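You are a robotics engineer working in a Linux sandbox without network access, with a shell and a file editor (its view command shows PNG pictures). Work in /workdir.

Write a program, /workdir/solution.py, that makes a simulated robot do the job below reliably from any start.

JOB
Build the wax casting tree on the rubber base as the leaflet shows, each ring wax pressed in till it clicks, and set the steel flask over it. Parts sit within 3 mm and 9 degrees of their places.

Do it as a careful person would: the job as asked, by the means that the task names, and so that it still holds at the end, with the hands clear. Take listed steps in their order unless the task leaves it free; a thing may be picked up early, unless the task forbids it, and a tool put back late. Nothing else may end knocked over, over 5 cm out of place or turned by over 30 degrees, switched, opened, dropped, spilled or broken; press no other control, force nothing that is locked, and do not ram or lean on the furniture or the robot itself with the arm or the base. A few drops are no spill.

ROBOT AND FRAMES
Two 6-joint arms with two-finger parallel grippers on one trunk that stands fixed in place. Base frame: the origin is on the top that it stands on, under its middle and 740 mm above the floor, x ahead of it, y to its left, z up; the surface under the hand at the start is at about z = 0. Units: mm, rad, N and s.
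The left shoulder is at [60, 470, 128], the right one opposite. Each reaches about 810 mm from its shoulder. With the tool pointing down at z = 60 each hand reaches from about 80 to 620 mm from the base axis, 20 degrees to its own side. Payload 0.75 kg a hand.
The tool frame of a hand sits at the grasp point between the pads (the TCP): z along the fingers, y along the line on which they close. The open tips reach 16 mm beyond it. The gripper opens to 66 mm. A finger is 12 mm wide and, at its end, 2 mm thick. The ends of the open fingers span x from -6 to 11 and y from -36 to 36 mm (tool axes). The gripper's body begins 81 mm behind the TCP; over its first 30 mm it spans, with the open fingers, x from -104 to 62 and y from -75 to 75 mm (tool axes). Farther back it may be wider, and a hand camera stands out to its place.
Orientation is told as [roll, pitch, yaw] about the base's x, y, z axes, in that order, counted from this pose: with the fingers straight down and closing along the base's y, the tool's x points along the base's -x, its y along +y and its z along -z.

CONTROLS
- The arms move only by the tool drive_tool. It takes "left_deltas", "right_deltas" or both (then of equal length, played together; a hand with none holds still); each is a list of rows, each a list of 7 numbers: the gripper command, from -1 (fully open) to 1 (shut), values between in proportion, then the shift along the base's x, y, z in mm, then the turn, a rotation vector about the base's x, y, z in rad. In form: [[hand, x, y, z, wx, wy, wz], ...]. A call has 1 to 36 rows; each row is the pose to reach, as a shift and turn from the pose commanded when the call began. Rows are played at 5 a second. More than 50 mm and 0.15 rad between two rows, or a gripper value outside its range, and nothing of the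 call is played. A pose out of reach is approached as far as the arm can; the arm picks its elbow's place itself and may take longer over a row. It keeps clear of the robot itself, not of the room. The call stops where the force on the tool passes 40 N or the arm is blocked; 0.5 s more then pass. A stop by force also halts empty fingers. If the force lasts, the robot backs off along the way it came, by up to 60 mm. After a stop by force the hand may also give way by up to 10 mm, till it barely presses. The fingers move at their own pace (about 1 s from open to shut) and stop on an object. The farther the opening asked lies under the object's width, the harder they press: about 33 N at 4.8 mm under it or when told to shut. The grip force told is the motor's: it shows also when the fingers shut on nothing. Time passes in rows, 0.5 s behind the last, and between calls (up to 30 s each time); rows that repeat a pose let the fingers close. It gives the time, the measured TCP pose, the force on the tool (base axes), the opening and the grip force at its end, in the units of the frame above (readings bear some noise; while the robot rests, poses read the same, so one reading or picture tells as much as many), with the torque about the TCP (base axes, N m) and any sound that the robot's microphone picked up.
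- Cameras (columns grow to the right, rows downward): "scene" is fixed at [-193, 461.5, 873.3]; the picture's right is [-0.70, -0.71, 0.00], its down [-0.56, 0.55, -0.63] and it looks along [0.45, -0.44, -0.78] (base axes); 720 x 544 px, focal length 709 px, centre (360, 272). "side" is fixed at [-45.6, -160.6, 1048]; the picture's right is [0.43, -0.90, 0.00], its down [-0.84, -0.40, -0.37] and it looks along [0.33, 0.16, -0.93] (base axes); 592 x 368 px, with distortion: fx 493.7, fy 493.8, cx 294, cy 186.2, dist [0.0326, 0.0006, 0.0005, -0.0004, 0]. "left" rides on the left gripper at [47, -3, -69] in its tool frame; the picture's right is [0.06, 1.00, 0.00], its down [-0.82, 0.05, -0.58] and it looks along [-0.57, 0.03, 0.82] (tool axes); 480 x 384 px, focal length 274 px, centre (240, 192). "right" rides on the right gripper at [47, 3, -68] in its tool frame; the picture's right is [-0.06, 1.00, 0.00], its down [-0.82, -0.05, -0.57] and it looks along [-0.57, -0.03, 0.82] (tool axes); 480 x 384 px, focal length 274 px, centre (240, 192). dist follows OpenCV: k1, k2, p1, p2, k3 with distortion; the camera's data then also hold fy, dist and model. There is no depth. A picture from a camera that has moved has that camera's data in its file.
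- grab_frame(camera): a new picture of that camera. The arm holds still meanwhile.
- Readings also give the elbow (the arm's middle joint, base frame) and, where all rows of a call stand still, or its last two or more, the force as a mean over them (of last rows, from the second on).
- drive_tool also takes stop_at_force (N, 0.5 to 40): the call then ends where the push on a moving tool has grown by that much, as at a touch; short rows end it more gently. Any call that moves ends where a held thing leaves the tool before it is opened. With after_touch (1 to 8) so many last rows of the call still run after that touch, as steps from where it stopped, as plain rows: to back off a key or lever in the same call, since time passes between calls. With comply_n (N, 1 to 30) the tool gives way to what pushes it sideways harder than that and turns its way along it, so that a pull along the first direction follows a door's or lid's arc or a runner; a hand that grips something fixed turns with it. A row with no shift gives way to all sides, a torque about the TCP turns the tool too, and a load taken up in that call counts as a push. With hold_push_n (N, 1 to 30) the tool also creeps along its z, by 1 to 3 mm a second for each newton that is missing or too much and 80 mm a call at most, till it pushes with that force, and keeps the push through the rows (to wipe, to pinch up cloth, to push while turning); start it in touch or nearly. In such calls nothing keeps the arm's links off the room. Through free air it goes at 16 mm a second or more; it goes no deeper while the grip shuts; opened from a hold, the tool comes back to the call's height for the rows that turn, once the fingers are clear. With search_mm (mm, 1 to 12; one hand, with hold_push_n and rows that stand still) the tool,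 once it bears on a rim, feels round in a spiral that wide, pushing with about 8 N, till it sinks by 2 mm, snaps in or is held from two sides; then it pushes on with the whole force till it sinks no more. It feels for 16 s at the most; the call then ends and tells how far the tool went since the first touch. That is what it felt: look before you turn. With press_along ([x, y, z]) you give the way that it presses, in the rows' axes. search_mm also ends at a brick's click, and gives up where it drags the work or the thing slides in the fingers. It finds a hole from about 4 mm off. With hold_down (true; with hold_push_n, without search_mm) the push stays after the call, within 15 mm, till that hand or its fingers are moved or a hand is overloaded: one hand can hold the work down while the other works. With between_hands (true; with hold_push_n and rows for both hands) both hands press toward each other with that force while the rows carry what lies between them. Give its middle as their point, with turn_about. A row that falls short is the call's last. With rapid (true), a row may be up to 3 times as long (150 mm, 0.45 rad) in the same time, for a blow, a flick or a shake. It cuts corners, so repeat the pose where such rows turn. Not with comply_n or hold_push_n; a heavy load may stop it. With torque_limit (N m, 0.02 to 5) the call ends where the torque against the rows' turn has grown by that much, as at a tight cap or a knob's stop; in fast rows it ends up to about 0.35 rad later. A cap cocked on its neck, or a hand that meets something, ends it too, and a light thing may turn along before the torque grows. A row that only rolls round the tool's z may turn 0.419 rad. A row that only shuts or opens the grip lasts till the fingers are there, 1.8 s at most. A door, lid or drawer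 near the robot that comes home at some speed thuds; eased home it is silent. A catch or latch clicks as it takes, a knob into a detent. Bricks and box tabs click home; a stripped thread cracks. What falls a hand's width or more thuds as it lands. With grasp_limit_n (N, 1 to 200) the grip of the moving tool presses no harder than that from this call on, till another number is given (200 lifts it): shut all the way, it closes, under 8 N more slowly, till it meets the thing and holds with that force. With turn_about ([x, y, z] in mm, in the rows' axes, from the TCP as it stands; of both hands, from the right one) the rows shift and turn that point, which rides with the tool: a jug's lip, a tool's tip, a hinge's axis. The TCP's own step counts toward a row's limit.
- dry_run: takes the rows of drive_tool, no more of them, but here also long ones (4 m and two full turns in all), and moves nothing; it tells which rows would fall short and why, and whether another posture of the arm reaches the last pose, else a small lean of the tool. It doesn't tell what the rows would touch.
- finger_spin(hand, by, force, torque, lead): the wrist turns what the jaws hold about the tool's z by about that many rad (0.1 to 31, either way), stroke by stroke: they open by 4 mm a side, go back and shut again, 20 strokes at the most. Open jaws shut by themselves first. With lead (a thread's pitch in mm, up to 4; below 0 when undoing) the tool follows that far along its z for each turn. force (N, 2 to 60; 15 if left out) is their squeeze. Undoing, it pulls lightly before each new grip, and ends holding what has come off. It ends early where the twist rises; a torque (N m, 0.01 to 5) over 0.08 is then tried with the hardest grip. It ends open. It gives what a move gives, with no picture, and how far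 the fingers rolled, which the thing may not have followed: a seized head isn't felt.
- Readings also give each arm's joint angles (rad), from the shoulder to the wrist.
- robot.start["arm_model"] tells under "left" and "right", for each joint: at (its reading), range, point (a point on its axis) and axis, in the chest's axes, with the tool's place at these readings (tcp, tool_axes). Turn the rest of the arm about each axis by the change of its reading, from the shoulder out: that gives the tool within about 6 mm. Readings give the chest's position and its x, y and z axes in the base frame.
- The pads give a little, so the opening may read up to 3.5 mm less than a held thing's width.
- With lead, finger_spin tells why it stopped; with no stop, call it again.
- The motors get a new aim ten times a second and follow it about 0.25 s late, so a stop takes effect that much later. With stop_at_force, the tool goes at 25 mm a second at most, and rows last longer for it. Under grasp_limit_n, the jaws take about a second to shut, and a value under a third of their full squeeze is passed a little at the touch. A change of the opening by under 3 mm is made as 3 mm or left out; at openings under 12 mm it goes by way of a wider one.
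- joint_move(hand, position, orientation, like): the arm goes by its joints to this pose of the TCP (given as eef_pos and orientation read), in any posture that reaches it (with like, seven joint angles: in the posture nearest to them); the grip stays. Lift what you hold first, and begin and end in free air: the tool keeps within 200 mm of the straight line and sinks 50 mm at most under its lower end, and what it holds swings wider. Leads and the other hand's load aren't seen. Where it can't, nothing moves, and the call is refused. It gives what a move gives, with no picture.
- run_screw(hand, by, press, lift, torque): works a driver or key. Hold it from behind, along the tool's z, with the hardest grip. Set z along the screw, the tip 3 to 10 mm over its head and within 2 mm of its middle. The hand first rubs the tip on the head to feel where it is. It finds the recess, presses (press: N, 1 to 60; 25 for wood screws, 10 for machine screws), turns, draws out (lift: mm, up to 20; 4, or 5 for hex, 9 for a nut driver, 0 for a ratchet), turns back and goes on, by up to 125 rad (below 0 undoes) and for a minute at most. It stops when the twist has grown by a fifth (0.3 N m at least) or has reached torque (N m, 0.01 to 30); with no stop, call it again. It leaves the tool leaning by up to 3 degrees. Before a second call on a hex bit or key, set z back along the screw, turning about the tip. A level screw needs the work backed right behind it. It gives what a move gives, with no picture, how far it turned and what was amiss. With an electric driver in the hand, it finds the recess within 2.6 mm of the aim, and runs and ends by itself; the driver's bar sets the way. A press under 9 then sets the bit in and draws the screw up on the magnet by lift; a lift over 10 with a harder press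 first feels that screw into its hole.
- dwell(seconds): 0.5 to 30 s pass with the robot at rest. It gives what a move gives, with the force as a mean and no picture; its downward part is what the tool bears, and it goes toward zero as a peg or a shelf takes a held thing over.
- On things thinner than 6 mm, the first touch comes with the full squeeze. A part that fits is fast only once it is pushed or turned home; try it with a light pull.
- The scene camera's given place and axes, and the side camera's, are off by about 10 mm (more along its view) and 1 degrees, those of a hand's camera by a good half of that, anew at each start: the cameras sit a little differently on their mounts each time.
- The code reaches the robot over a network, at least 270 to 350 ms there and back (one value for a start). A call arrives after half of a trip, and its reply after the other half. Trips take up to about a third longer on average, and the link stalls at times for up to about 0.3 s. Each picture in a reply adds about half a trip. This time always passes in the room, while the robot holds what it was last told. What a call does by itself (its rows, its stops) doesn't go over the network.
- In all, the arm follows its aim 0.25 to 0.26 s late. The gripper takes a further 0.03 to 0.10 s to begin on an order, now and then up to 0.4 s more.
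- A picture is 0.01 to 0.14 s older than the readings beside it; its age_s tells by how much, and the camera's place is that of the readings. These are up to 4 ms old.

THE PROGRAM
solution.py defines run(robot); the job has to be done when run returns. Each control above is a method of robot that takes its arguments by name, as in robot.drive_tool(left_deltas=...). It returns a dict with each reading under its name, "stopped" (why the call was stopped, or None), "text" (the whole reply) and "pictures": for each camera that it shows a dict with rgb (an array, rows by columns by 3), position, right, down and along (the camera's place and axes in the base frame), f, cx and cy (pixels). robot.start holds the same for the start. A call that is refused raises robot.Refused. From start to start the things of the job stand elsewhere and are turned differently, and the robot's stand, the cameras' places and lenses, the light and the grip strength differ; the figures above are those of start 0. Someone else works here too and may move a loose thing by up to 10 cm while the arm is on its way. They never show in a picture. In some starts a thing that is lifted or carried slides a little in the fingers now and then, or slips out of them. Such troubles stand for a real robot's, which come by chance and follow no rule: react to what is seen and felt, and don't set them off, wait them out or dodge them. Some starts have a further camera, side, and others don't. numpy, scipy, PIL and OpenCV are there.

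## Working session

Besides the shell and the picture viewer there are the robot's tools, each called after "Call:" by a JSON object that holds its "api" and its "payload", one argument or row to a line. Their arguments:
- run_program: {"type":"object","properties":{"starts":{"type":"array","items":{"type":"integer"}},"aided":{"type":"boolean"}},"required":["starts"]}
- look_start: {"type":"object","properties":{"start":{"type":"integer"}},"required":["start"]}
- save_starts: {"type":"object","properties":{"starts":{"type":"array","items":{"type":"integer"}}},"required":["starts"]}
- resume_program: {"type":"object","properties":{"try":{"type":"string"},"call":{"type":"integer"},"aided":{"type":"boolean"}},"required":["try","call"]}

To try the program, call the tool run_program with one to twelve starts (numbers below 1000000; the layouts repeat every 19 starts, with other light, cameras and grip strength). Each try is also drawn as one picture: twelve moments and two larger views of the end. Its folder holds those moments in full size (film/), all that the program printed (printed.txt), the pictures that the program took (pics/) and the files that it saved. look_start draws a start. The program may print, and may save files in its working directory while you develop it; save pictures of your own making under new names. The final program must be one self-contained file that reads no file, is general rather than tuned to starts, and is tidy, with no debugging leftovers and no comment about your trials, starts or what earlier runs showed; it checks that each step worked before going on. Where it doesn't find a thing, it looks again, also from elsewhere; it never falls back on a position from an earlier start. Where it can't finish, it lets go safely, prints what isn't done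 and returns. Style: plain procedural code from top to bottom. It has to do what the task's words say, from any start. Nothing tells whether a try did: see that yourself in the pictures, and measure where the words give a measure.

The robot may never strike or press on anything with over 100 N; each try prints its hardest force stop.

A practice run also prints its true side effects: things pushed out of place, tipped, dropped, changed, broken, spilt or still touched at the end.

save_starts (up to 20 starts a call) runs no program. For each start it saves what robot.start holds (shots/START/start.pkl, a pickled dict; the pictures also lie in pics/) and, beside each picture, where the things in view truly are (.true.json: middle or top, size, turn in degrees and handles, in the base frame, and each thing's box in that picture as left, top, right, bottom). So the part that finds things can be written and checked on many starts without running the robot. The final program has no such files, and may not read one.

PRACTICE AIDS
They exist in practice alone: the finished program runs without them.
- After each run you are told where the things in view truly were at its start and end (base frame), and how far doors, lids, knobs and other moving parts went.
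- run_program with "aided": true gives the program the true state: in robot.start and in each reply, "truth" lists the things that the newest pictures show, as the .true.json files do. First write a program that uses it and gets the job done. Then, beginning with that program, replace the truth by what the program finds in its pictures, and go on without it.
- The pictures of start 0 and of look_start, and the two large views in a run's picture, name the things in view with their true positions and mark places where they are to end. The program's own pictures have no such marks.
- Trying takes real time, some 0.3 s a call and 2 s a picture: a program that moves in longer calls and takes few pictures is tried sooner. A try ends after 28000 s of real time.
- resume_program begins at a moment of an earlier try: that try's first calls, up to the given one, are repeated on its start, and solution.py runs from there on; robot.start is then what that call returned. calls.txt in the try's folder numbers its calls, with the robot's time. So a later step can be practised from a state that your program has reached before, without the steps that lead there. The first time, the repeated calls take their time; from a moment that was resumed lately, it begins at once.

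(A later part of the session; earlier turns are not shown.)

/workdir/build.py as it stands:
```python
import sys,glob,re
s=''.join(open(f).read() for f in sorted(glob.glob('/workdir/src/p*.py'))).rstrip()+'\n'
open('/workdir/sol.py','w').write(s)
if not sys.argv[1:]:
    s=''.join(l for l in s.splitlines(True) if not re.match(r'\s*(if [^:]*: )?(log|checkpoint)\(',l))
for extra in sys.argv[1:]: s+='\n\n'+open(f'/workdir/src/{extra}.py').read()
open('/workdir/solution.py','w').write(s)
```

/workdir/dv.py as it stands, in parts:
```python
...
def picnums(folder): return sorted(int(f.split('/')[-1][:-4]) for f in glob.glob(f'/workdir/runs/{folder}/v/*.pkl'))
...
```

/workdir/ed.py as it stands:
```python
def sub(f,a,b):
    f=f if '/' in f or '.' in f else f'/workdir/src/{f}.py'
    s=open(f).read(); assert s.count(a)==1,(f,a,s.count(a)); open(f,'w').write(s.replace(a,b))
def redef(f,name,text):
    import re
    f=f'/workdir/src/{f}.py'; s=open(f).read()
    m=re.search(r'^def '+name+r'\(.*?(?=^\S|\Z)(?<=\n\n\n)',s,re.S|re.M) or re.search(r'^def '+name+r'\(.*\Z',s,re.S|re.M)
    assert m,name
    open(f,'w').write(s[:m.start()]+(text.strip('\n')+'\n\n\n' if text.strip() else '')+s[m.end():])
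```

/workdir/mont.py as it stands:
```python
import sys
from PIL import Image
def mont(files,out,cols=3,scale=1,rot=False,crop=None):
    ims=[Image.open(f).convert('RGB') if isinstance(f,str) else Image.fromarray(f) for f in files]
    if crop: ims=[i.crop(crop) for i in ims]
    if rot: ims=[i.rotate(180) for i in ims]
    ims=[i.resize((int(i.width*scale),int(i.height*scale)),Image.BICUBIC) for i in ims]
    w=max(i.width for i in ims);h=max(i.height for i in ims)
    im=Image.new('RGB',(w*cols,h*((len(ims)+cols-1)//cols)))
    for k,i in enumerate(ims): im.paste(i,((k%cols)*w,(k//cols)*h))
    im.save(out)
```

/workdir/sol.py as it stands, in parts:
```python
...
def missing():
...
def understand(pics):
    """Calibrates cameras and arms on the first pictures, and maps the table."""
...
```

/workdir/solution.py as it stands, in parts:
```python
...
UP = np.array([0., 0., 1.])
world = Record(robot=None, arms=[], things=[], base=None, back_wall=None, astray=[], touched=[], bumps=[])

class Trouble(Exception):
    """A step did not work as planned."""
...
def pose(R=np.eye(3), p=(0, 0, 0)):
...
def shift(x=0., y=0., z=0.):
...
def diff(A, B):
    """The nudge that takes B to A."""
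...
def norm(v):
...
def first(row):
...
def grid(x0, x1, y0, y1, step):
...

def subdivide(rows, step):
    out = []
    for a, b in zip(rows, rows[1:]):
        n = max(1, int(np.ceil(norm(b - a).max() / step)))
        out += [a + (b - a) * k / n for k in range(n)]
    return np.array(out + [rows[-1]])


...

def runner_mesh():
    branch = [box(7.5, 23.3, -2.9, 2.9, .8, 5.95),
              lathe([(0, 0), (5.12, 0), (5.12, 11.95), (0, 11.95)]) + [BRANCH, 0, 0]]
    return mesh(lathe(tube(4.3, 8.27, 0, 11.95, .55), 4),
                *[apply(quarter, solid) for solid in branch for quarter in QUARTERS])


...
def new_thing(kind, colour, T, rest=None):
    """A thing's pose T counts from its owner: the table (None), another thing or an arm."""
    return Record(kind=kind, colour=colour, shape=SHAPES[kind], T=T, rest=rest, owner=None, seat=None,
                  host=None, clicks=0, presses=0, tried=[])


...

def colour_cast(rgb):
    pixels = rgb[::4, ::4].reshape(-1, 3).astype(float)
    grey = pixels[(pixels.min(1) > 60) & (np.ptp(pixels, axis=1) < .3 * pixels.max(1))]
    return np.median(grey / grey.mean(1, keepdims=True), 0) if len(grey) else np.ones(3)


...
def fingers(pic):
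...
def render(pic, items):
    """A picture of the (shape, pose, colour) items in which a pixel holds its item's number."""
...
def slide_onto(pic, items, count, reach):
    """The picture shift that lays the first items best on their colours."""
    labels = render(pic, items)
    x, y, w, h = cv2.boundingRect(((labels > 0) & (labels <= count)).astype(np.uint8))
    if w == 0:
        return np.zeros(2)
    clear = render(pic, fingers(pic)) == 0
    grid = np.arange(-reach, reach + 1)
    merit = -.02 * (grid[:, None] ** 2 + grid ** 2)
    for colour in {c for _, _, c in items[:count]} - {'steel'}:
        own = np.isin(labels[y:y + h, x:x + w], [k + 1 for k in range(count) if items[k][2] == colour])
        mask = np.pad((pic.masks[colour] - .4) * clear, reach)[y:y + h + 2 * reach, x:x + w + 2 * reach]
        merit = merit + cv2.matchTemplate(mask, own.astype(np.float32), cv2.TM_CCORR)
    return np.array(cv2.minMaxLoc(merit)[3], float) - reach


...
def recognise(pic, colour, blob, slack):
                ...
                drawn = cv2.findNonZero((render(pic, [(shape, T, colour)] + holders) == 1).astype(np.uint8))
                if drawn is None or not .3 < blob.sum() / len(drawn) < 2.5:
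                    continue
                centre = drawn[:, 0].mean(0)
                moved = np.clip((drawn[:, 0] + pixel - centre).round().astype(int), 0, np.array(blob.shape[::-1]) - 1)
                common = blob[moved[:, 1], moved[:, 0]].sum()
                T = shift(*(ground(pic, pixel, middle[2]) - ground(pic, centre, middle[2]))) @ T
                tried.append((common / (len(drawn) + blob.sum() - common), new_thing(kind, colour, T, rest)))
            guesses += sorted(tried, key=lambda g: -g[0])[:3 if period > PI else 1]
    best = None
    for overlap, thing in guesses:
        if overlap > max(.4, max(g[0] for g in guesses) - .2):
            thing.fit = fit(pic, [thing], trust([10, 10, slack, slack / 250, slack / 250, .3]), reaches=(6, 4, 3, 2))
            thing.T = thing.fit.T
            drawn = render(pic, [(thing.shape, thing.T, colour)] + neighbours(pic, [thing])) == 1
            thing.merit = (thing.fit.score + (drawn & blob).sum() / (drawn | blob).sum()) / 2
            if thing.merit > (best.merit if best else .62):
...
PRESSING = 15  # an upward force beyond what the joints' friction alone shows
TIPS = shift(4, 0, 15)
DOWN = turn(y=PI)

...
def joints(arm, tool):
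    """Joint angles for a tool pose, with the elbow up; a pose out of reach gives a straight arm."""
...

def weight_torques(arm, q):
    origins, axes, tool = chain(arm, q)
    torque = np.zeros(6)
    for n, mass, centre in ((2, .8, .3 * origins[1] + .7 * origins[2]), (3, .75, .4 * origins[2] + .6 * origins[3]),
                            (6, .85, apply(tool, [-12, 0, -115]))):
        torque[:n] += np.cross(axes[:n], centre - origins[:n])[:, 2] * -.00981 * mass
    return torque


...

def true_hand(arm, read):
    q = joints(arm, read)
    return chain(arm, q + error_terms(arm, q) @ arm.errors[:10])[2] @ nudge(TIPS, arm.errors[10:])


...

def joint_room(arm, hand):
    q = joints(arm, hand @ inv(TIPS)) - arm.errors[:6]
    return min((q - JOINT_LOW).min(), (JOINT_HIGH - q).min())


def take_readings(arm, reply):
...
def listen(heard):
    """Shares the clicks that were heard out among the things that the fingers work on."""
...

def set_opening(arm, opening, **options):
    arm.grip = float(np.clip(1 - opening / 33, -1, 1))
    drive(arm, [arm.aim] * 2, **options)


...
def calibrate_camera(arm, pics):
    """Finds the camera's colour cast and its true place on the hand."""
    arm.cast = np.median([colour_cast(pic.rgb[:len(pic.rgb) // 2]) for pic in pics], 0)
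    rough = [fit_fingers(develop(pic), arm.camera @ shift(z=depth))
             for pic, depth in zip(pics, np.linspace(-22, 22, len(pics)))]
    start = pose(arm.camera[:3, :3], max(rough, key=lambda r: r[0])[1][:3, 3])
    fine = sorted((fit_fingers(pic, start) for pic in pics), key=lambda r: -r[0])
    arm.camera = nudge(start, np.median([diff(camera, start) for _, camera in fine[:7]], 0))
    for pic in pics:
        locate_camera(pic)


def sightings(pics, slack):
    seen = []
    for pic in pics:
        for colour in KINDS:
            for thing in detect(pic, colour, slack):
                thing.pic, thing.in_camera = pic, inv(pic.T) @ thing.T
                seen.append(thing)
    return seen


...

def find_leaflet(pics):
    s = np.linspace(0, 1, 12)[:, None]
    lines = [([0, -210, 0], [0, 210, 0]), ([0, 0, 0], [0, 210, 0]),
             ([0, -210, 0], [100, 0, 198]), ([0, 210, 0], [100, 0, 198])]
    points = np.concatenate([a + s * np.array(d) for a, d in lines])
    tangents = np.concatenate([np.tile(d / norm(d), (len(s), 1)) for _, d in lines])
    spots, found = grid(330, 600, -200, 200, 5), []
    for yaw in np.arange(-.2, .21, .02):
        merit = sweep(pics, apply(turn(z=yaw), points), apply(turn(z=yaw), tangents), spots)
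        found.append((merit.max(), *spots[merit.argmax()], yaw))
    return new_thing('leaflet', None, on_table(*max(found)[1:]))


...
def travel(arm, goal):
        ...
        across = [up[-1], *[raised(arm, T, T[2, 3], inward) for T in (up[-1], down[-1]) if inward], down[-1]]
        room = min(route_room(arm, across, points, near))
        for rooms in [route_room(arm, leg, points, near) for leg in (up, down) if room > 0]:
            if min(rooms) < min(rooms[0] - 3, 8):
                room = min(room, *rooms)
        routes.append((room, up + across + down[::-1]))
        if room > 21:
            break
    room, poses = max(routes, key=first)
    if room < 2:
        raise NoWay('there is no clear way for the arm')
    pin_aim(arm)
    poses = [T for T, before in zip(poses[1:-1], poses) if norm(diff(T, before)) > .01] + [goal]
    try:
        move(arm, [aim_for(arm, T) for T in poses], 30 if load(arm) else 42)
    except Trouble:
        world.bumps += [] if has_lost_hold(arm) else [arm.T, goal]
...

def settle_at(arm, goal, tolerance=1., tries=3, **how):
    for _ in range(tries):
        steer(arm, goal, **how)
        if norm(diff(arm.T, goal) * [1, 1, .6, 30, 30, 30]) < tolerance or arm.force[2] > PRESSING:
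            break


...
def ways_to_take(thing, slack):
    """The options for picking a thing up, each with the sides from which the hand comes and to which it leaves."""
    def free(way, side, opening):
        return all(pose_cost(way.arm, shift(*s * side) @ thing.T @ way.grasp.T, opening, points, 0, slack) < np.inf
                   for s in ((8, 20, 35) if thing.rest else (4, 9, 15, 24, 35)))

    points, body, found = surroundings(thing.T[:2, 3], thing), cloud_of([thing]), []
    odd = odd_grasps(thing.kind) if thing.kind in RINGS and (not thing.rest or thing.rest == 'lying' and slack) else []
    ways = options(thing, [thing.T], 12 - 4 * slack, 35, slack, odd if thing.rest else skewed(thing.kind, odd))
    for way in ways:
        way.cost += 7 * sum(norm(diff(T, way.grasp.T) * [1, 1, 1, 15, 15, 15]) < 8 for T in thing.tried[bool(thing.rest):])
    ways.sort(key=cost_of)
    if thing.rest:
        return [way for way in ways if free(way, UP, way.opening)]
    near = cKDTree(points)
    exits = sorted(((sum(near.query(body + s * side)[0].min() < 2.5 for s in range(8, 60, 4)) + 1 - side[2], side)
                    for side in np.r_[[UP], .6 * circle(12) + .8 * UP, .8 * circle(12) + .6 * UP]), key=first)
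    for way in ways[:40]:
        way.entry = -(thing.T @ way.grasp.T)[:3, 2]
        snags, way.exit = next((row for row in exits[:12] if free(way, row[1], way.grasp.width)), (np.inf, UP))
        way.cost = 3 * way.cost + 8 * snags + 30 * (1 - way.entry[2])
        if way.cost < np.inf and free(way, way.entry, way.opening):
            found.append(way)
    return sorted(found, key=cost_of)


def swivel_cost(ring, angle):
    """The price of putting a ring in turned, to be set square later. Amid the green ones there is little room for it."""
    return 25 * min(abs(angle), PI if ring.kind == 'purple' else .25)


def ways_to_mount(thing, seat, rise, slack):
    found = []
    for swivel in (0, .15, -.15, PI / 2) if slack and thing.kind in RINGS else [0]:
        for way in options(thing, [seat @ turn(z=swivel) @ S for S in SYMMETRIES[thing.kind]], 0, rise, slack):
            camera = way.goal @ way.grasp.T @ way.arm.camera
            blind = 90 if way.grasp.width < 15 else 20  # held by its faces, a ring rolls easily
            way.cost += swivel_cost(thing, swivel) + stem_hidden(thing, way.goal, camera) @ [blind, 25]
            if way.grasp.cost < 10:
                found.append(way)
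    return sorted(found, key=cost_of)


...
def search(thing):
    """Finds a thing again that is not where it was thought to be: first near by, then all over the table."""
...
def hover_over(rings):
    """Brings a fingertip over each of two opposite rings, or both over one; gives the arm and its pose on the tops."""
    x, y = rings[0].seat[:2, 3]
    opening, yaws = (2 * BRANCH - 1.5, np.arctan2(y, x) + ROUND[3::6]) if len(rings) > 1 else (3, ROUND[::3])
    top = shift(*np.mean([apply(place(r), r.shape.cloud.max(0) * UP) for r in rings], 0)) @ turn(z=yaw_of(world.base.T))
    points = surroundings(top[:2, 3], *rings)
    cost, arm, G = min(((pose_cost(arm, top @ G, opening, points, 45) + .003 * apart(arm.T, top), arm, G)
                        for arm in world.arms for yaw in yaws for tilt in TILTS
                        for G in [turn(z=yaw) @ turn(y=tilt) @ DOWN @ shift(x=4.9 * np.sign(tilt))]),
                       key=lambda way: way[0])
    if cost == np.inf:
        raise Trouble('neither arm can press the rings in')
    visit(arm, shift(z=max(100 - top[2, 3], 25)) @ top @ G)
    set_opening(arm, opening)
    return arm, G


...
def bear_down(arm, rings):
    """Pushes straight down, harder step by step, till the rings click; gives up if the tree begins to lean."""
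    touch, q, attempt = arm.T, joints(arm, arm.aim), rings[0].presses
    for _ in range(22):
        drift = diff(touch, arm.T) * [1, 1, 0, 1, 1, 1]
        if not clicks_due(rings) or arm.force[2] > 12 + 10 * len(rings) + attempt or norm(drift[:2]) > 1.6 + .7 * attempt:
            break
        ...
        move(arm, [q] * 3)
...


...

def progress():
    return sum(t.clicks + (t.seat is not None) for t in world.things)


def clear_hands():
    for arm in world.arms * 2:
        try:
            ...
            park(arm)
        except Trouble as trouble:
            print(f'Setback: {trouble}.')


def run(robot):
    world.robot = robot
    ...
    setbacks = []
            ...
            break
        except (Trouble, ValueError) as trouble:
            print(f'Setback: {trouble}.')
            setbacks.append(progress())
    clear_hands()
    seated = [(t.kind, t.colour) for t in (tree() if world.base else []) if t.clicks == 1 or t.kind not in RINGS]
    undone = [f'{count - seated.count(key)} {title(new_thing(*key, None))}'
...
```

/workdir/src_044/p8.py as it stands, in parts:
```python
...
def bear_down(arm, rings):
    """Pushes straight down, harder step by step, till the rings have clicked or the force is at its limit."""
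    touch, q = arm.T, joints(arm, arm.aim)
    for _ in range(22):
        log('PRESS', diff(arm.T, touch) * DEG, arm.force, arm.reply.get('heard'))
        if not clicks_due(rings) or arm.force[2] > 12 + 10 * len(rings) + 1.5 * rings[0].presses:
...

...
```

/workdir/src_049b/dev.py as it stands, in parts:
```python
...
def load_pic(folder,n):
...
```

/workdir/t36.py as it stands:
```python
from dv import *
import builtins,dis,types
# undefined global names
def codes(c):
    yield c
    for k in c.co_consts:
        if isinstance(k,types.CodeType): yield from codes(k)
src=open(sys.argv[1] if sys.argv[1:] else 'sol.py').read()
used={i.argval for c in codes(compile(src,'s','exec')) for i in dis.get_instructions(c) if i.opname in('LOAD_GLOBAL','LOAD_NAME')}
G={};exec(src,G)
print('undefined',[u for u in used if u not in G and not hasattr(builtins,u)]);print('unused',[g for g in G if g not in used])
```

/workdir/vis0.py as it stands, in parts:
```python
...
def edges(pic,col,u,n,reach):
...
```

```bash
cd /workdir && cat > e57.py <<'EOF'
from ed import *
import re,glob
sub('p2','''    grid = np.arange(-reach, reach + 1)
    merit = -.02 * (grid[:, None] ** 2 + grid ** 2)''','''    steps = np.arange(-reach, reach + 1)
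    merit = -.02 * (steps[:, None] ** 2 + steps ** 2)''')
redef('p3','drive','''
def drive(arm, aims, **settings):
    """Plays tool poses as rows."""
    for batch in [aims[k:k + MOST_ROWS] for k in range(0, len(aims), MOST_ROWS)]:
        rows = [[arm.grip, *diff(aim, arm.aim).tolist()] for aim in batch]
        try:
            take_readings(arm, world.robot.drive_tool(**{arm.name + '_deltas': rows}, **settings))
        except world.robot.Refused as refusal:
            raise Trouble(f'a move was refused: {refusal}')
        arm.aim = batch[-1]
        listen(str(arm.reply.get('heard')))
        if arm.reply['stopped'] or 'out of reach' in arm.reply['text']:
            arm.aim, arm.aim_known = arm.read, False
            raise Trouble(f'the {arm.name} arm did not get there: {arm.reply["stopped"] or "out of reach"}')
''')
sub('p3','TIPS = shift(4, 0, 15)\n','MOST_ROWS = 36\nTIPS = shift(4, 0, 15)  # the hand\'s frame in the tool\'s\n')
sub('p3','''def set_opening(arm, opening, **options):
    arm.grip = float(np.clip(1 - opening / 33, -1, 1))
    drive(arm, [arm.aim] * 2, **options)''','''def set_opening(arm, opening, **settings):
    arm.grip = float(np.clip(1 - opening / 33, -1, 1))
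    drive(arm, [arm.aim] * 2, **settings)''')
sub('p6','''        way.cost += 7 * sum(norm(diff(T, way.grasp.T) * [1, 1, 1, 15, 15, 15]) < 8 for T in thing.tried[bool(thing.rest):])
''','''        way.cost += 7 * sum(norm(diff(T, way.grasp.T) * [1, 1, 1, 15, 15, 15]) < 8 for T in failed)
''')
sub('p6','''    for way in ways:
        way.cost += 7''','''    failed = thing.tried[1:] if thing.rest else thing.tried
    for way in ways:
        way.cost += 7''')
sub('p6','The price of putting a ring in turned, to be set square later. Amid the green ones there is little room for it.','The price of putting a ring in turned, to be set square later. Amid the green ones, room for that is scarce.')
sub('p8','''    touch, q, attempt = arm.T, joints(arm, arm.aim), rings[0].presses
''','''    touch, q = arm.T, joints(arm, arm.aim)
    most_force, most_drift = 12 + 10 * len(rings) + rings[0].presses, 1.6 + .7 * rings[0].presses
''')
sub('p8','''arm.force[2] > 12 + 10 * len(rings) + attempt or norm(drift[:2]) > 1.6 + .7 * attempt:''','''arm.force[2] > most_force or norm(drift[:2]) > most_drift:''')
# short docstrings
def doc(f,name,text):
    p=f'/workdir/src/{f}.py';s=open(p).read()
    m=re.search(r'^def '+name+r'\(.*\):\n',s,re.M);assert m,name
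    assert not s[m.end():].lstrip().startswith('"""'),name
    open(p,'w').write(s[:m.end()]+f'    """{text}"""\n'+s[m.end():])
doc('p1','subdivide','The rows with more put in between, so that none lies farther than step from the last.')
doc('p1','runner_mesh','A square hub with four branches, each of which ends in a socket.')
doc('p2','colour_cast','The tint that grey things have in a picture.')
doc('p2','fingers','The two fingers as items to render.')
doc('p3','weight_torques',"What the arm's own weight puts on each joint, in N m.")
doc('p3','true_hand','Where the hand truly is when the tool reads this pose.')
doc('p3','joint_room','How far the joints stay from their limits.')
doc('p3','look',"A new picture from the hand's camera.")
doc('p4','sightings','All resting things that show in the pictures, each with its picture.')
doc('p4','find_leaflet','The leaflet stands at the back, leaning; its foot and sides show as edges.')
doc('p4','missing','How many of each part are not yet known.')
doc('p5','outside','The distance from a box, given how far a point lies beyond it along each axis.')
doc('p5','settle_at','Steers again till the hand is near enough, or touches something.')
doc('p5','visit','Brings the hand to a pose, with the other arm out of the way.')
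doc('p6','ways_to_mount','The options for holding a thing as it goes into its seat.')
doc('p7','lineage','A thing with all that it is mounted on, the lowest first.')
doc('p8','pick_up','Takes a thing, lifts it, and checks that it shows in the fingers.')
doc('p8','askew','Whether a mounted ring is too far from its place, or too much turned in its socket.')
doc('p8','progress','The number of seats taken and clicks heard so far.')
doc('p8','clear_hands','Sets down what the hands still hold, and parks the arms.')
doc('p8','run','Works on till the job is done, or till setbacks no longer lead to progress.')
for f in glob.glob('src/p*.py'):
    s=open(f).read()
    s=s.replace("key=lambda r: r[0])","key=first)").replace("key=lambda r: -r[0])","key=first, reverse=True)").replace("key=lambda g: -g[0])","key=first, reverse=True)").replace("key=lambda way: way[0])","key=first)")
    open(f,'w').write(s)
sub('p8','''        except Trouble as trouble:
            print(f'Setback: {trouble}.')


def run''','''        except (Trouble, ValueError) as trouble:
            print(f'Setback: {trouble}.')


def run''')
sub('p1',"world = Record(robot=None","# What is known of the scene. astray lists the things that have to be found again, touched those that the\n# fingers work on, and bumps the poses at which a hand was stopped.\nworld = Record(robot=None")
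sub('p1','''    """A thing's pose T counts from its owner: the table (None), another thing or an arm."""''','''    """A thing's pose T counts from its owner: the table (None), another thing or an arm.

    rest names how it lies on the table. Once it is put in, seat is its proper pose on its host.
    """''')
EOF
python3 e57.py && python3 build.py && ./py t36.py solution.py; awk 'length>120{print FNR": "length": "$0}' solution.py; python3 t57.py; cat u1.py | head -30
```

```text
undefined []
unused ['__builtins__', '__doc__', 'run']
no doc: ['pose', 'take_readings', 'view_pose']
import sys,pickle,glob,time
from sol import *
import sol
np.set_printoptions(precision=1,suppress=True,linewidth=200)
NAMES={'rubber sprue base':('base','black'),'red sprue rod':('rod','red'),'orange wax runner':('runner','orange'),'red wax spacer':('spacer','red'),'yellow wax runner':('runner','yellow'),'steel casting flask':('flask','steel'),'blue ring wax':('blue','blue'),'green ring wax':('green','green'),'purple ring wax':('purple','purple'),'casting leaflet':('leaflet',None)}
def load(k):
    f=sorted(glob.glob(f'runs/*_start{k}/survey.pkl'))[-1]
    world.arms,pics,truth=pickle.load(open(f,'rb'));world.things=[]
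    return pics,truth
def compare(truth):
    out=[]
    for t in truth:
        key=NAMES.get(t['name'])
        if not key: continue
        c=np.array(t['centre'],float)
        cand=[(norm((apply(place(u),u.shape.middle)-c)[:2]),u) for u in world.things if (u.kind,u.colour)==key]
        if not cand: out.append(key[0]+':NONE');continue
        d,u=min(cand,key=lambda x:x[0])
        s=f'{key[0][:3]}:{d:.1f}'
        if u.kind in('green','purple','runner','rod','blue'):
            per=RESTS[u.kind][u.rest][1]
            e=(yaw_of(u.T)-np.radians(t['yaw'])+per/2)%per-per/2
            s+=f'/{np.degrees(e):.0f}'
        out.append(s)
    return ' '.join(out)
if __name__=='__main__':
  for k in map(int,sys.argv[1:]):
    pics,truth=load(k);t0=time.time()
    understand(pics)
    print(k,f'{time.time()-t0:.0f}s',compare(truth),[t.kind[0] for t in world.things if t.colour=='wood'],flush=True)
```

```bash
cd /workdir && cat dv.py | head -30; cat > t58.py <<'EOF'
from dv import *
import dv,resource,time
def mem(tag): print(tag,resource.getrusage(0).ru_maxrss//1024,'MB',f'{time.process_time():.0f}s',flush=True)
mem('import')
run=sys.argv[1]
ns=picnums(run)[:20]
pics=[load_pic(run,n) for n in ns]
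for p in pics: p.arm=[a for a in world.arms if a.name==p.arm.name][0]
mem('pics')
for name in ('calibrate_camera','sightings','calibrate_arms','find_leaflet','find_flask','find_holders','find_back_wall'):
    def wrap(f,name=name):
        def g(*a):
            r=f(*a);mem(name);return r
        return g
    setattr(dv,name,wrap(getattr(dv,name)))
understand(pics);print(missing(),world.back_wall)
EOF
./py t58.py 049_start140
```

```text
exec(open('/workdir/sol.py').read()+open('/workdir/src/dev.py').read())
from mont import mont
import glob,sys,time
def picnums(folder): return sorted(int(f.split('/')[-1][:-4]) for f in glob.glob(f'/workdir/runs/{folder}/v/*.pkl'))
def overlay(pic,things=None,scale=1,crop=None):
    im=cv2.resize(pic.rgb,None,fx=scale,fy=scale,interpolation=cv2.INTER_CUBIC)
    items=[(t.shape,place(t),t.colour) for t in (things if things is not None else world.things)]+fingers(pic)
    lab=render(pic,items)
    for k in range(len(items)):
        P,n,l=outline(pic,items,k,lab)
        if len(P):
            for u in ((project(pic,P)+.5)*scale-.5).round().astype(int): im[u[1]:u[1]+1+(scale>2),u[0]:u[0]+1+(scale>2)]=(255,0,255) if items[k][2] not in('purple','red','orange') else (0,255,255)
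    if crop is not None:
        c,r=crop;u=project(pic,np.array(c,float)) if len(c)==3 else np.array(c)
        x,y=(np.clip(u,r,[480-r,384-r])*scale).astype(int);r=int(r*scale);im=im[y-r:y+r,x-r:x+r].copy()
    cv2.putText(im,str(getattr(pic,'n','')),(3,14),0,.5,(255,255,0),1)
    return im
import pickle; unstrip=_unstrip
def misses(pic,thing,reach=2):
    items=[(thing.shape,place(thing),thing.colour)]+neighbours(pic,[thing])
    P,n,l=outline(pic,items,0,render(pic,items))
    if not len(P): return np.zeros((0,3)),np.zeros(0),np.zeros(0)
    u=project(pic,P);e,ok=find_edges(pic,thing.colour,u,n,reach)
    return apply(inv(place(thing)),P)[ok],((e-u)*n).sum(1)[ok],(apply(inv(pic.T),P)[:,2]/pic.f)[ok]
def ck(run,n):
    f=sorted(glob.glob(f'/workdir/runs/*{run}*'))[-1];unstrip(open(f'{f}/ck_{n}.pkl','rb').read())
import 109 MB 1s
pics 281 MB 1s
calibrate_camera 296 MB 2s
calibrate_camera 297 MB 2s
sightings 298 MB 6s
calibrate_arms 298 MB 6s
calibrate_arms 298 MB 6s
find_leaflet 327 MB 24s
find_flask 327 MB 27s
find_holders 327 MB 28s
find_back_wall 327 MB 28s
sightings 327 MB 34s
calibrate_arms 327 MB 34s
{('base', 'black'): 0, ('flask', 'steel'): 0, ('rod', 'red'): 0, ('spacer', 'red'): 0, ('runner', 'orange'): 0, ('runner', 'yellow'): 0, ('blue', 'blue'): 0, ('green', 'green'): 0, ('purple', 'purple'): 0} 742.0
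```

```bash
cd /workdir && python3 build.py dev full && cp -r src src_050 && df -h /workdir | tail -1
```

```text
/dev/vda        252G   13G   69G  16% /
```

Call:
{"api": "run_program", "payload": {
  "starts": [150,151,152,153,154,155,156,157,158,159]
}}

```text
start 150: the program ran to its end; ended at 1798 s after 869 calls; force stops 0; side effects: none; picture: runs/050_start150/film.png
truly, at the start (base frame, mm): rubber sprue base middle [66.0, -144.0, 11.0], turned -153.0 degrees; red sprue rod middle [360.0, 120.0, 42.0], turned -90.0 degrees; orange wax runner middle [157.0, 329.0, 6.0], turned -10.0 degrees; red wax spacer middle [363.0, 19.0, 17.0], turned 176.0 degrees; yellow wax runner middle [301.0, 426.0, 6.0], turned 112.0 degrees; steel casting flask middle [388.0, -256.0, 60.0], turned 39.0 degrees; blue ring wax middle [270.0, 310.0, 25.0], turned 0.0 degrees; blue ring wax middle [270.0, 270.0, 25.0], turned 0.0 degrees; blue ring wax middle [270.0, 230.0, 25.0], turned 0.0 degrees; blue ring wax middle [270.0, 190.0, 25.0], turned 0.0 degrees; green ring wax middle [300.0, 7.0, 4.0], turned 155.0 degrees; green ring wax middle [300.0, 91.0, 4.0], turned 134.0 degrees; green ring wax middle [208.0, -242.0, 4.0], turned -90.0 degrees; green ring wax middle [431.0, -105.0, 4.0], turned 148.0 degrees; purple ring wax middle [341.0, -358.0, 5.0], turned -89.0 degrees; casting leaflet middle [614.0, -46.0, 133.0], turned -90.0 degrees
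truly, at the end (base frame, mm): rubber sprue base middle [65.0, -143.0, 11.0], turned -153.0 degrees; red sprue rod middle [66.0, -143.0, 44.0], turned 26.0 degrees; orange wax runner middle [65.0, -143.0, 28.0], turned 116.0 degrees; red wax spacer middle [65.0, -143.0, 51.0], turned -93.0 degrees; yellow wax runner middle [66.0, -142.0, 74.0], turned -154.0 degrees; steel casting flask middle [66.0, -143.0, 66.0], turned 96.0 degrees; blue ring wax middle [90.0, -131.0, 43.0], turned -64.0 degrees; blue ring wax middle [53.0, -118.0, 43.0], turned -66.0 degrees; blue ring wax middle [78.0, -168.0, 43.0], turned 117.0 degrees; blue ring wax middle [41.0, -155.0, 43.0], turned 114.0 degrees; green ring wax middle [53.0, -118.0, 89.0], turned 117.0 degrees; green ring wax middle [78.0, -167.0, 89.0], turned 116.0 degrees; green ring wax middle [90.0, -130.0, 89.0], turned 117.0 degrees; green ring wax middle [41.0, -155.0, 89.0], turned 117.0 degrees; purple ring wax middle [66.0, -143.0, 93.0], turned -68.0 degrees
Setback: the blue ring does not show where it was.
Setback: the blue ring does not show in the fingers.
The tree stands in its flask.

start 151: the program ran to its end; ended at 1727 s after 884 calls; force stops 0; side effects: none; picture: runs/050_start151/film.png
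truly, at the start (base frame, mm): rubber sprue base middle [21.0, -134.0, 11.0], turned -29.0 degrees; red sprue rod middle [310.0, 120.0, 42.0], turned -90.0 degrees; orange wax runner middle [160.0, -54.0, 6.0], turned 166.0 degrees; red wax spacer middle [382.0, 15.0, 17.0], turned -76.0 degrees; yellow wax runner middle [136.0, 149.0, 6.0], turned -147.0 degrees; steel casting flask middle [349.0, -103.0, 60.0], turned -60.0 degrees; blue ring wax middle [220.0, 310.0, 25.0], turned 0.0 degrees; blue ring wax middle [220.0, 270.0, 25.0], turned 0.0 degrees; blue ring wax middle [220.0, 230.0, 25.0], turned 0.0 degrees; blue ring wax middle [220.0, 190.0, 25.0], turned 0.0 degrees; green ring wax middle [313.0, 28.0, 4.0], turned 56.0 degrees; green ring wax middle [129.0, -201.0, 4.0], turned -21.0 degrees; green ring wax middle [339.0, -280.0, 4.0], turned 157.0 degrees; green ring wax middle [301.0, -378.0, 4.0], turned -123.0 degrees; purple ring wax middle [187.0, -369.0, 5.0], turned -53.0 degrees; casting leaflet middle [536.0, 1.0, 133.0], turned -89.0 degrees
truly, at the end (base frame, mm): rubber sprue base middle [20.0, -132.0, 11.0], turned -28.0 degrees; red sprue rod middle [20.0, -132.0, 44.0], turned 152.0 degrees; orange wax runner middle [20.0, -132.0, 28.0], turned -118.0 degrees; red wax spacer middle [19.0, -132.0, 51.0], turned -99.0 degrees; yellow wax runner middle [20.0, -132.0, 74.0], turned 152.0 degrees; steel casting flask middle [20.0, -133.0, 66.0], turned -28.0 degrees; blue ring wax middle [33.0, -108.0, 43.0], turned 63.0 degrees; blue ring wax middle [7.0, -156.0, 43.0], turned 61.0 degrees; blue ring wax middle [44.0, -145.0, 43.0], turned 62.0 degrees; blue ring wax middle [-5.0, -119.0, 43.0], turned 65.0 degrees; green ring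 wax middle [33.0, -107.0, 89.0], turned -121.0 degrees; green ring wax middle [7.0, -156.0, 89.0], turned -120.0 degrees; green ring wax middle [44.0, -145.0, 89.0], turned -122.0 degrees; purple ring wax middle [20.0, -132.0, 93.0], turned -117.0 degrees
Setback: the blue ring does not show where it was.
The tree stands in its flask.

start 152: the program ran to its end; ended at 1482 s after 723 calls; force stops 0; side effects: none; picture: runs/050_start152/film.png
truly, at the start (base frame, mm): rubber sprue base middle [222.0, 23.0, 11.0], turned -16.0 degrees; red sprue rod middle [360.0, 120.0, 42.0], turned -90.0 degrees; orange wax runner middle [99.0, 190.0, 6.0], turned 65.0 degrees; red wax spacer middle [406.0, -145.0, 17.0], turned 177.0 degrees; yellow wax runner middle [442.0, 409.0, 6.0], turned -158.0 degrees; steel casting flask middle [372.0, -364.0, 60.0], turned -162.0 degrees; blue ring wax middle [270.0, 310.0, 25.0], turned 0.0 degrees; blue ring wax middle [270.0, 270.0, 25.0], turned 0.0 degrees; blue ring wax middle [270.0, 230.0, 25.0], turned 0.0 degrees; blue ring wax middle [270.0, 190.0, 25.0], turned 0.0 degrees; green ring wax middle [247.0, -87.0, 4.0], turned 140.0 degrees; green ring wax middle [416.0, -50.0, 4.0], turned -109.0 degrees; green ring wax middle [116.0, -90.0, 4.0], turned 36.0 degrees; green ring wax middle [407.0, 3.0, 4.0], turned -64.0 degrees; purple ring wax middle [311.0, -220.0, 5.0], turned -68.0 degrees; casting leaflet middle [586.0, 73.0, 133.0], turned -84.0 degrees
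truly, at the end (base frame, mm): rubber sprue base middle [222.0, 21.0, 11.0], turned -16.0 degrees; red sprue rod middle [222.0, 21.0, 44.0], turned -105.0 degrees; orange wax runner middle [222.0, 21.0, 28.0], turned -15.0 degrees; red wax spacer middle [223.0, 21.0, 51.0], turned -116.0 degrees; yellow wax runner middle [222.0, 21.0, 74.0], turned 165.0 degrees; steel casting flask middle [222.0, 22.0, 66.0], turned -117.0 degrees; blue ring wax middle [229.0, 48.0, 43.0], turned -16.0 degrees; blue ring wax middle [248.0, 14.0, 43.0], turned 163.0 degrees; blue ring wax middle [195.0, 28.0, 43.0], turned -17.0 degrees; blue ring wax middle [215.0, -5.0, 43.0], turned -15.0 degrees; green ring wax middle [248.0, 14.0, 89.0], turned -16.0 degrees; green ring wax middle [215.0, -6.0, 89.0], turned -15.0 degrees; green ring wax middle [195.0, 28.0, 89.0], turned -17.0 degrees; green ring wax middle [229.0, 47.0, 89.0], turned -16.0 degrees; purple ring wax middle [222.0, 21.0, 93.0], turned 164.0 degrees
Setback: the green ring does not show where it was.
The tree stands in its flask.

start 153: the program ran to its end; ended at 1358 s after 687 calls; force stops 0; side effects: none; picture: runs/050_start153/film.png
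truly, at the start (base frame, mm): rubber sprue base middle [285.0, 15.0, 11.0], turned -95.0 degrees; red sprue rod middle [360.0, 120.0, 42.0], turned -90.0 degrees; orange wax runner middle [260.0, 408.0, 6.0], turned 14.0 degrees; red wax spacer middle [183.0, 42.0, 17.0], turned -92.0 degrees; yellow wax runner middle [598.0, 228.0, 6.0], turned 128.0 degrees; steel casting flask middle [117.0, -216.0, 60.0], turned 131.0 degrees; blue ring wax middle [270.0, 310.0, 25.0], turned 0.0 degrees; blue ring wax middle [270.0, 270.0, 25.0], turned 0.0 degrees; blue ring wax middle [270.0, 230.0, 25.0], turned 0.0 degrees; blue ring wax middle [270.0, 190.0, 25.0], turned 0.0 degrees; green ring wax middle [406.0, 12.0, 4.0], turned 106.0 degrees; green ring wax middle [230.0, -401.0, 4.0], turned -96.0 degrees; green ring wax middle [408.0, -117.0, 4.0], turned 166.0 degrees; green ring wax middle [366.0, -229.0, 4.0], turned 179.0 degrees; purple ring wax middle [255.0, 106.0, 5.0], turned 88.0 degrees; casting leaflet middle [564.0, -54.0, 133.0], turned -86.0 degrees
truly, at the end (base frame, mm): rubber sprue base middle [285.0, 13.0, 11.0], turned -95.0 degrees; red sprue rod middle [286.0, 13.0, 44.0], turned 85.0 degrees; orange wax runner middle [285.0, 13.0, 28.0], turned 84.0 degrees; red wax spacer middle [286.0, 13.0, 51.0], turned -166.0 degrees; yellow wax runner middle [286.0, 13.0, 74.0], turned 85.0 degrees; steel casting flask middle [285.0, 13.0, 66.0], turned -26.0 degrees; blue ring wax middle [258.0, 16.0, 43.0], turned 85.0 degrees; blue ring wax middle [283.0, -14.0, 43.0], turned 85.0 degrees; blue ring wax middle [288.0, 41.0, 43.0], turned -98.0 degrees; blue ring wax middle [313.0, 10.0, 43.0], turned -96.0 degrees; green ring wax middle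 [259.0, 16.0, 89.0], turned 83.0 degrees; green ring wax middle [289.0, 41.0, 89.0], turned 85.0 degrees; green ring wax middle [283.0, -14.0, 89.0], turned 84.0 degrees; green ring wax middle [313.0, 11.0, 89.0], turned 88.0 degrees; purple ring wax middle [286.0, 13.0, 93.0], turned -94.0 degrees
The tree stands in its flask.

start 154: the program ran to its end; ended at 1418 s after 708 calls; force stops 0; side effects: none; picture: runs/050_start154/film.png
truly, at the start (base frame, mm): rubber sprue base middle [139.0, 230.0, 11.0], turned -101.0 degrees; red sprue rod middle [360.0, 120.0, 42.0], turned -90.0 degrees; orange wax runner middle [340.0, 267.0, 6.0], turned 170.0 degrees; red wax spacer middle [250.0, -32.0, 17.0], turned 50.0 degrees; yellow wax runner middle [206.0, 422.0, 6.0], turned -91.0 degrees; steel casting flask middle [336.0, -221.0, 60.0], turned 132.0 degrees; blue ring wax middle [270.0, 310.0, 25.0], turned 0.0 degrees; blue ring wax middle [270.0, 270.0, 25.0], turned 0.0 degrees; blue ring wax middle [270.0, 230.0, 25.0], turned 0.0 degrees; blue ring wax middle [270.0, 190.0, 25.0], turned 0.0 degrees; green ring wax middle [387.0, -6.0, 4.0], turned 82.0 degrees; green ring wax middle [97.0, -303.0, 4.0], turned -49.0 degrees; green ring wax middle [471.0, -28.0, 4.0], turned -91.0 degrees; green ring wax middle [310.0, -57.0, 4.0], turned 121.0 degrees; purple ring wax middle [426.0, -95.0, 5.0], turned 55.0 degrees
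truly, at the end (base frame, mm): rubber sprue base middle [139.0, 228.0, 11.0], turned -101.0 degrees; red sprue rod middle [139.0, 227.0, 44.0], turned 79.0 degrees; orange wax runner middle [139.0, 227.0, 28.0], turned 170.0 degrees; red wax spacer middle [139.0, 227.0, 51.0], turned 150.0 degrees; yellow wax runner middle [139.0, 227.0, 74.0], turned 169.0 degrees; steel casting flask middle [139.0, 228.0, 66.0], turned -59.0 degrees; blue ring wax middle [166.0, 222.0, 43.0], turned -102.0 degrees; blue ring wax middle [134.0, 200.0, 43.0], turned 80.0 degrees; blue ring wax middle [144.0, 254.0, 43.0], turned 77.0 degrees; blue ring wax middle [112.0, 232.0, 43.0], turned 80.0 degrees; green ring wax middle [145.0, 254.0, 89.0], turned -103.0 degrees; green ring wax middle [166.0, 221.0, 89.0], turned -100.0 degrees; green ring wax middle [112.0, 232.0, 89.0], turned -100.0 degrees; green ring wax middle [134.0, 200.0, 89.0], turned -99.0 degrees; purple ring wax middle [139.0, 227.0, 93.0], turned 79.0 degrees
Setback: the orange runner does not show where it was.
The tree stands in its flask.

start 155: the program ran to its end; ended at 1384 s after 714 calls; force stops 0; side effects: none; picture: runs/050_start155/film.png
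truly, at the start (base frame, mm): rubber sprue base middle [146.0, -80.0, 11.0], turned -63.0 degrees; red sprue rod middle [260.0, 120.0, 42.0], turned -90.0 degrees; orange wax runner middle [342.0, 50.0, 6.0], turned -161.0 degrees; red wax spacer middle [323.0, -212.0, 17.0], turned -67.0 degrees; yellow wax runner middle [422.0, 361.0, 6.0], turned -139.0 degrees; steel casting flask middle [300.0, -59.0, 60.0], turned -95.0 degrees; blue ring wax middle [170.0, 310.0, 25.0], turned 0.0 degrees; blue ring wax middle [170.0, 270.0, 25.0], turned 0.0 degrees; blue ring wax middle [170.0, 230.0, 25.0], turned 0.0 degrees; blue ring wax middle [170.0, 190.0, 25.0], turned 0.0 degrees; green ring wax middle [241.0, -253.0, 4.0], turned -43.0 degrees; green ring wax middle [-16.0, -95.0, 4.0], turned -108.0 degrees; green ring wax middle [279.0, -200.0, 4.0], turned -153.0 degrees; green ring wax middle [-38.0, -303.0, 4.0], turned 38.0 degrees; purple ring wax middle [141.0, 62.0, 5.0], turned 35.0 degrees; casting leaflet middle [507.0, -49.0, 133.0], turned -93.0 degrees
truly, at the end (base frame, mm): rubber sprue base middle [145.0, -79.0, 11.0], turned -63.0 degrees; red sprue rod middle [145.0, -79.0, 44.0], turned 116.0 degrees; orange wax runner middle [145.0, -79.0, 28.0], turned -155.0 degrees; red wax spacer middle [145.0, -79.0, 51.0], turned 115.0 degrees; yellow wax runner middle [145.0, -79.0, 74.0], turned -65.0 degrees; steel casting flask middle [144.0, -79.0, 66.0], turned -8.0 degrees; blue ring wax middle [120.0, -91.0, 43.0], turned 113.0 degrees; blue ring wax middle [133.0, -54.0, 43.0], turned 115.0 degrees; blue ring wax middle [157.0, -104.0, 43.0], turned -67.0 degrees; blue ring wax middle [170.0, -67.0, 43.0], turned -64.0 degrees; green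 ring wax middle [157.0, -103.0, 89.0], turned 114.0 degrees; green ring wax middle [120.0, -90.0, 89.0], turned 117.0 degrees; green ring wax middle [170.0, -67.0, 89.0], turned 113.0 degrees; green ring wax middle [133.0, -54.0, 89.0], turned 115.0 degrees; purple ring wax middle [145.0, -79.0, 93.0], turned 115.0 degrees
The tree stands in its flask.

start 156: the program ran to its end; ended at 1257 s after 652 calls; force stops 0; side effects: none; picture: runs/050_start156/film.png
truly, at the start (base frame, mm): rubber sprue base middle [305.0, 3.0, 11.0], turned 104.0 degrees; red sprue rod middle [360.0, 120.0, 42.0], turned -90.0 degrees; orange wax runner middle [360.0, 272.0, 6.0], turned -79.0 degrees; red wax spacer middle [230.0, -137.0, 17.0], turned -157.0 degrees; yellow wax runner middle [196.0, 182.0, 6.0], turned -18.0 degrees; steel casting flask middle [337.0, -243.0, 60.0], turned -87.0 degrees; blue ring wax middle [270.0, 310.0, 25.0], turned 0.0 degrees; blue ring wax middle [270.0, 270.0, 25.0], turned 0.0 degrees; blue ring wax middle [270.0, 230.0, 25.0], turned 0.0 degrees; blue ring wax middle [270.0, 190.0, 25.0], turned 0.0 degrees; green ring wax middle [414.0, -19.0, 4.0], turned 144.0 degrees; green ring wax middle [136.0, 22.0, 4.0], turned 150.0 degrees; green ring wax middle [161.0, -168.0, 4.0], turned -169.0 degrees; green ring wax middle [341.0, -378.0, 4.0], turned -9.0 degrees; purple ring wax middle [422.0, -185.0, 5.0], turned 5.0 degrees; casting leaflet middle [584.0, 66.0, 133.0], turned -88.0 degrees
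truly, at the end (base frame, mm): rubber sprue base middle [305.0, 3.0, 11.0], turned 104.0 degrees; red sprue rod middle [305.0, 3.0, 44.0], turned -77.0 degrees; orange wax runner middle [305.0, 3.0, 28.0], turned -77.0 degrees; red wax spacer middle [305.0, 3.0, 51.0], turned -45.0 degrees; yellow wax runner middle [305.0, 3.0, 74.0], turned -167.0 degrees; steel casting flask middle [305.0, 4.0, 66.0], turned -44.0 degrees; blue ring wax middle [332.0, 9.0, 43.0], turned -73.0 degrees; blue ring wax middle [279.0, -3.0, 43.0], turned 105.0 degrees; blue ring wax middle [311.0, -24.0, 43.0], turned -77.0 degrees; blue ring wax middle [299.0, 30.0, 43.0], turned -78.0 degrees; green ring wax middle [279.0, -3.0, 89.0], turned 105.0 degrees; green ring wax middle [299.0, 30.0, 89.0], turned 105.0 degrees; green ring wax middle [312.0, -24.0, 89.0], turned 103.0 degrees; green ring wax middle [332.0, 10.0, 89.0], turned 102.0 degrees; purple ring wax middle [305.0, 3.0, 93.0], turned 103.0 degrees
The tree stands in its flask.

start 157: the program ran to its end; ended at 1281 s after 633 calls; force stops 0; side effects: none; picture: runs/050_start157/film.png
truly, at the start (base frame, mm): rubber sprue base middle [332.0, 8.0, 11.0], turned -40.0 degrees; red sprue rod middle [360.0, 120.0, 42.0], turned -90.0 degrees; orange wax runner middle [386.0, 211.0, 6.0], turned -75.0 degrees; red wax spacer middle [148.0, 9.0, 17.0], turned 3.0 degrees; yellow wax runner middle [430.0, 431.0, 6.0], turned -60.0 degrees; steel casting flask middle [341.0, -218.0, 60.0], turned 92.0 degrees; blue ring wax middle [270.0, 310.0, 25.0], turned 0.0 degrees; blue ring wax middle [270.0, 270.0, 25.0], turned 0.0 degrees; blue ring wax middle [270.0, 230.0, 25.0], turned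 0.0 degrees; blue ring wax middle [270.0, 190.0, 25.0], turned 0.0 degrees; green ring wax middle [350.0, -387.0, 4.0], turned 22.0 degrees; green ring wax middle [458.0, -106.0, 4.0], turned 68.0 degrees; green ring wax middle [467.0, -221.0, 4.0], turned 59.0 degrees; green ring wax middle [527.0, -267.0, 4.0], turned 118.0 degrees; purple ring wax middle [301.0, -428.0, 5.0], turned 177.0 degrees; casting leaflet middle [604.0, 32.0, 133.0], turned -92.0 degrees
truly, at the end (base frame, mm): rubber sprue base middle [332.0, 7.0, 11.0], turned -41.0 degrees; red sprue rod middle [332.0, 6.0, 44.0], turned 139.0 degrees; orange wax runner middle [332.0, 6.0, 28.0], turned 48.0 degrees; red wax spacer middle [332.0, 6.0, 51.0], turned 56.0 degrees; yellow wax runner middle [332.0, 7.0, 74.0], turned -131.0 degrees; steel casting flask middle [333.0, 7.0, 66.0], turned 79.0 degrees; blue ring wax middle [312.0, 25.0, 43.0], turned 46.0 degrees; blue ring wax middle [352.0, -12.0, 43.0], turned -131.0 degrees; blue ring wax middle [314.0, -14.0, 43.0], turned -134.0 degrees; blue ring wax middle [350.0, 27.0, 43.0], turned -133.0 degrees; green ring wax middle [311.0, 25.0, 89.0], turned -134.0 degrees; green ring wax middle [352.0, -11.0, 89.0], turned -130.0 degrees; green ring wax middle [350.0, 27.0, 89.0], turned -134.0 degrees; green ring wax middle [314.0, -14.0, 89.0], turned -130.0 degrees; purple ring wax middle [332.0, 6.0, 93.0], turned -129.0 degrees
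Setback: a green ring did not click.
The tree stands in its flask.

start 158: the program ran to its end; ended at 2182 s after 947 calls; force stops 0; side effects: none; picture: runs/050_start158/film.png
truly, at the start (base frame, mm): rubber sprue base middle [291.0, -3.0, 11.0], turned 3.0 degrees; red sprue rod middle [360.0, 120.0, 42.0], turned -90.0 degrees; orange wax runner middle [440.0, 200.0, 6.0], turned 83.0 degrees; red wax spacer middle [484.0, 13.0, 17.0], turned 120.0 degrees; yellow wax runner middle [361.0, 377.0, 6.0], turned 97.0 degrees; steel casting flask middle [382.0, -181.0, 60.0], turned 16.0 degrees; blue ring wax middle [270.0, 310.0, 25.0], turned 0.0 degrees; blue ring wax middle [270.0, 270.0, 25.0], turned 0.0 degrees; blue ring wax middle [270.0, 230.0, 25.0], turned 0.0 degrees; blue ring wax middle [270.0, 190.0, 25.0], turned 0.0 degrees; green ring wax middle [344.0, -297.0, 4.0], turned -146.0 degrees; green ring wax middle [134.0, -140.0, 4.0], turned 101.0 degrees; green ring wax middle [239.0, -418.0, 4.0], turned -171.0 degrees; green ring wax middle [466.0, -250.0, 4.0], turned 11.0 degrees; purple ring wax middle [173.0, -282.0, 5.0], turned 33.0 degrees; casting leaflet middle [623.0, 72.0, 133.0], turned -89.0 degrees
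truly, at the end (base frame, mm): rubber sprue base middle [294.0, 5.0, 11.0], turned 6.0 degrees; red sprue rod middle [294.0, 5.0, 44.0], turned 96.0 degrees; orange wax runner middle [294.0, 5.0, 28.0], turned -83.0 degrees; red wax spacer middle [294.0, 5.0, 51.0], turned 150.0 degrees; yellow wax runner middle [294.0, 5.0, 74.0], turned 96.0 degrees; steel casting flask middle [293.0, 5.0, 66.0], turned 110.0 degrees; blue ring wax middle [291.0, 32.0, 43.0], turned 99.0 degrees; blue ring wax middle [267.0, 2.0, 43.0], turned -85.0 degrees; blue ring wax middle [297.0, -22.0, 43.0], turned 97.0 degrees; blue ring wax middle [321.0, 8.0, 43.0], turned -82.0 degrees; green ring wax middle [267.0, 2.0, 89.0], turned 94.0 degrees; green ring wax middle [297.0, -23.0, 89.0], turned 93.0 degrees; green ring wax middle [291.0, 32.0, 89.0], turned 94.0 degrees; green ring wax middle [322.0, 8.0, 89.0], turned 99.0 degrees; purple ring wax middle [294.0, 5.0, 93.0], turned 94.0 degrees
Setback: the blue ring does not show where it was.
Setback: the fingers have no room around the blue ring.
Setback: the fingers did not get around the blue ring.
Setback: the fingers have no room around the blue ring.
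Setback: the fingers have no room around the blue ring.
Setback: the fingers have no room around the blue ring.
Setback: the fingers did not close on the blue ring.
Setback: the fingers have no room around the blue ring.
Setback: a green ring did not click.
Setback: a purple ring did not click.
The tree stands in its flask.

start 159: the program ran to its end; ended at 1238 s after 638 calls; force stops 0; side effects: none; picture: runs/050_start159/film.png
truly, at the start (base frame, mm): rubber sprue base middle [288.0, 36.0, 11.0], turned 93.0 degrees; red sprue rod middle [360.0, 120.0, 42.0], turned -90.0 degrees; orange wax runner middle [346.0, 263.0, 6.0], turned -83.0 degrees; red wax spacer middle [364.0, -229.0, 17.0], turned 88.0 degrees; yellow wax runner middle [344.0, 358.0, 6.0], turned 106.0 degrees; steel casting flask middle [417.0, -138.0, 60.0], turned -56.0 degrees; blue ring wax middle [270.0, 310.0, 25.0], turned 0.0 degrees; blue ring wax middle [270.0, 270.0, 25.0], turned 0.0 degrees; blue ring wax middle [270.0, 230.0, 25.0], turned 0.0 degrees; blue ring wax middle [270.0, 190.0, 25.0], turned 0.0 degrees; green ring wax middle [411.0, -358.0, 4.0], turned -42.0 degrees; green ring wax middle [188.0, -21.0, 4.0], turned -5.0 degrees; green ring wax middle [437.0, -290.0, 4.0], turned -4.0 degrees; green ring wax middle [243.0, -420.0, 4.0], turned 19.0 degrees; purple ring wax middle [309.0, -141.0, 5.0], turned -160.0 degrees; casting leaflet middle [601.0, -12.0, 133.0], turned -89.0 degrees
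truly, at the end (base frame, mm): rubber sprue base middle [289.0, 35.0, 11.0], turned 93.0 degrees; red sprue rod middle [289.0, 35.0, 44.0], turned 93.0 degrees; orange wax runner middle [289.0, 35.0, 28.0], turned -86.0 degrees; red wax spacer middle [289.0, 34.0, 51.0], turned -51.0 degrees; yellow wax runner middle [289.0, 34.0, 74.0], turned 93.0 degrees; steel casting flask middle [289.0, 35.0, 66.0], turned -55.0 degrees; blue ring wax middle [316.0, 36.0, 43.0], turned -88.0 degrees; blue ring wax middle [261.0, 33.0, 43.0], turned 93.0 degrees; blue ring wax middle [290.0, 7.0, 43.0], turned 94.0 degrees; blue ring wax middle [287.0, 62.0, 43.0], turned -86.0 degrees; green ring wax middle [291.0, 7.0, 89.0], turned 93.0 degrees; green ring wax middle [262.0, 33.0, 89.0], turned 94.0 degrees; green ring wax middle [316.0, 36.0, 89.0], turned 93.0 degrees; green ring wax middle [287.0, 62.0, 89.0], turned 94.0 degrees; purple ring wax middle [289.0, 35.0, 93.0], turned 97.0 degrees
The tree stands in its flask.
```

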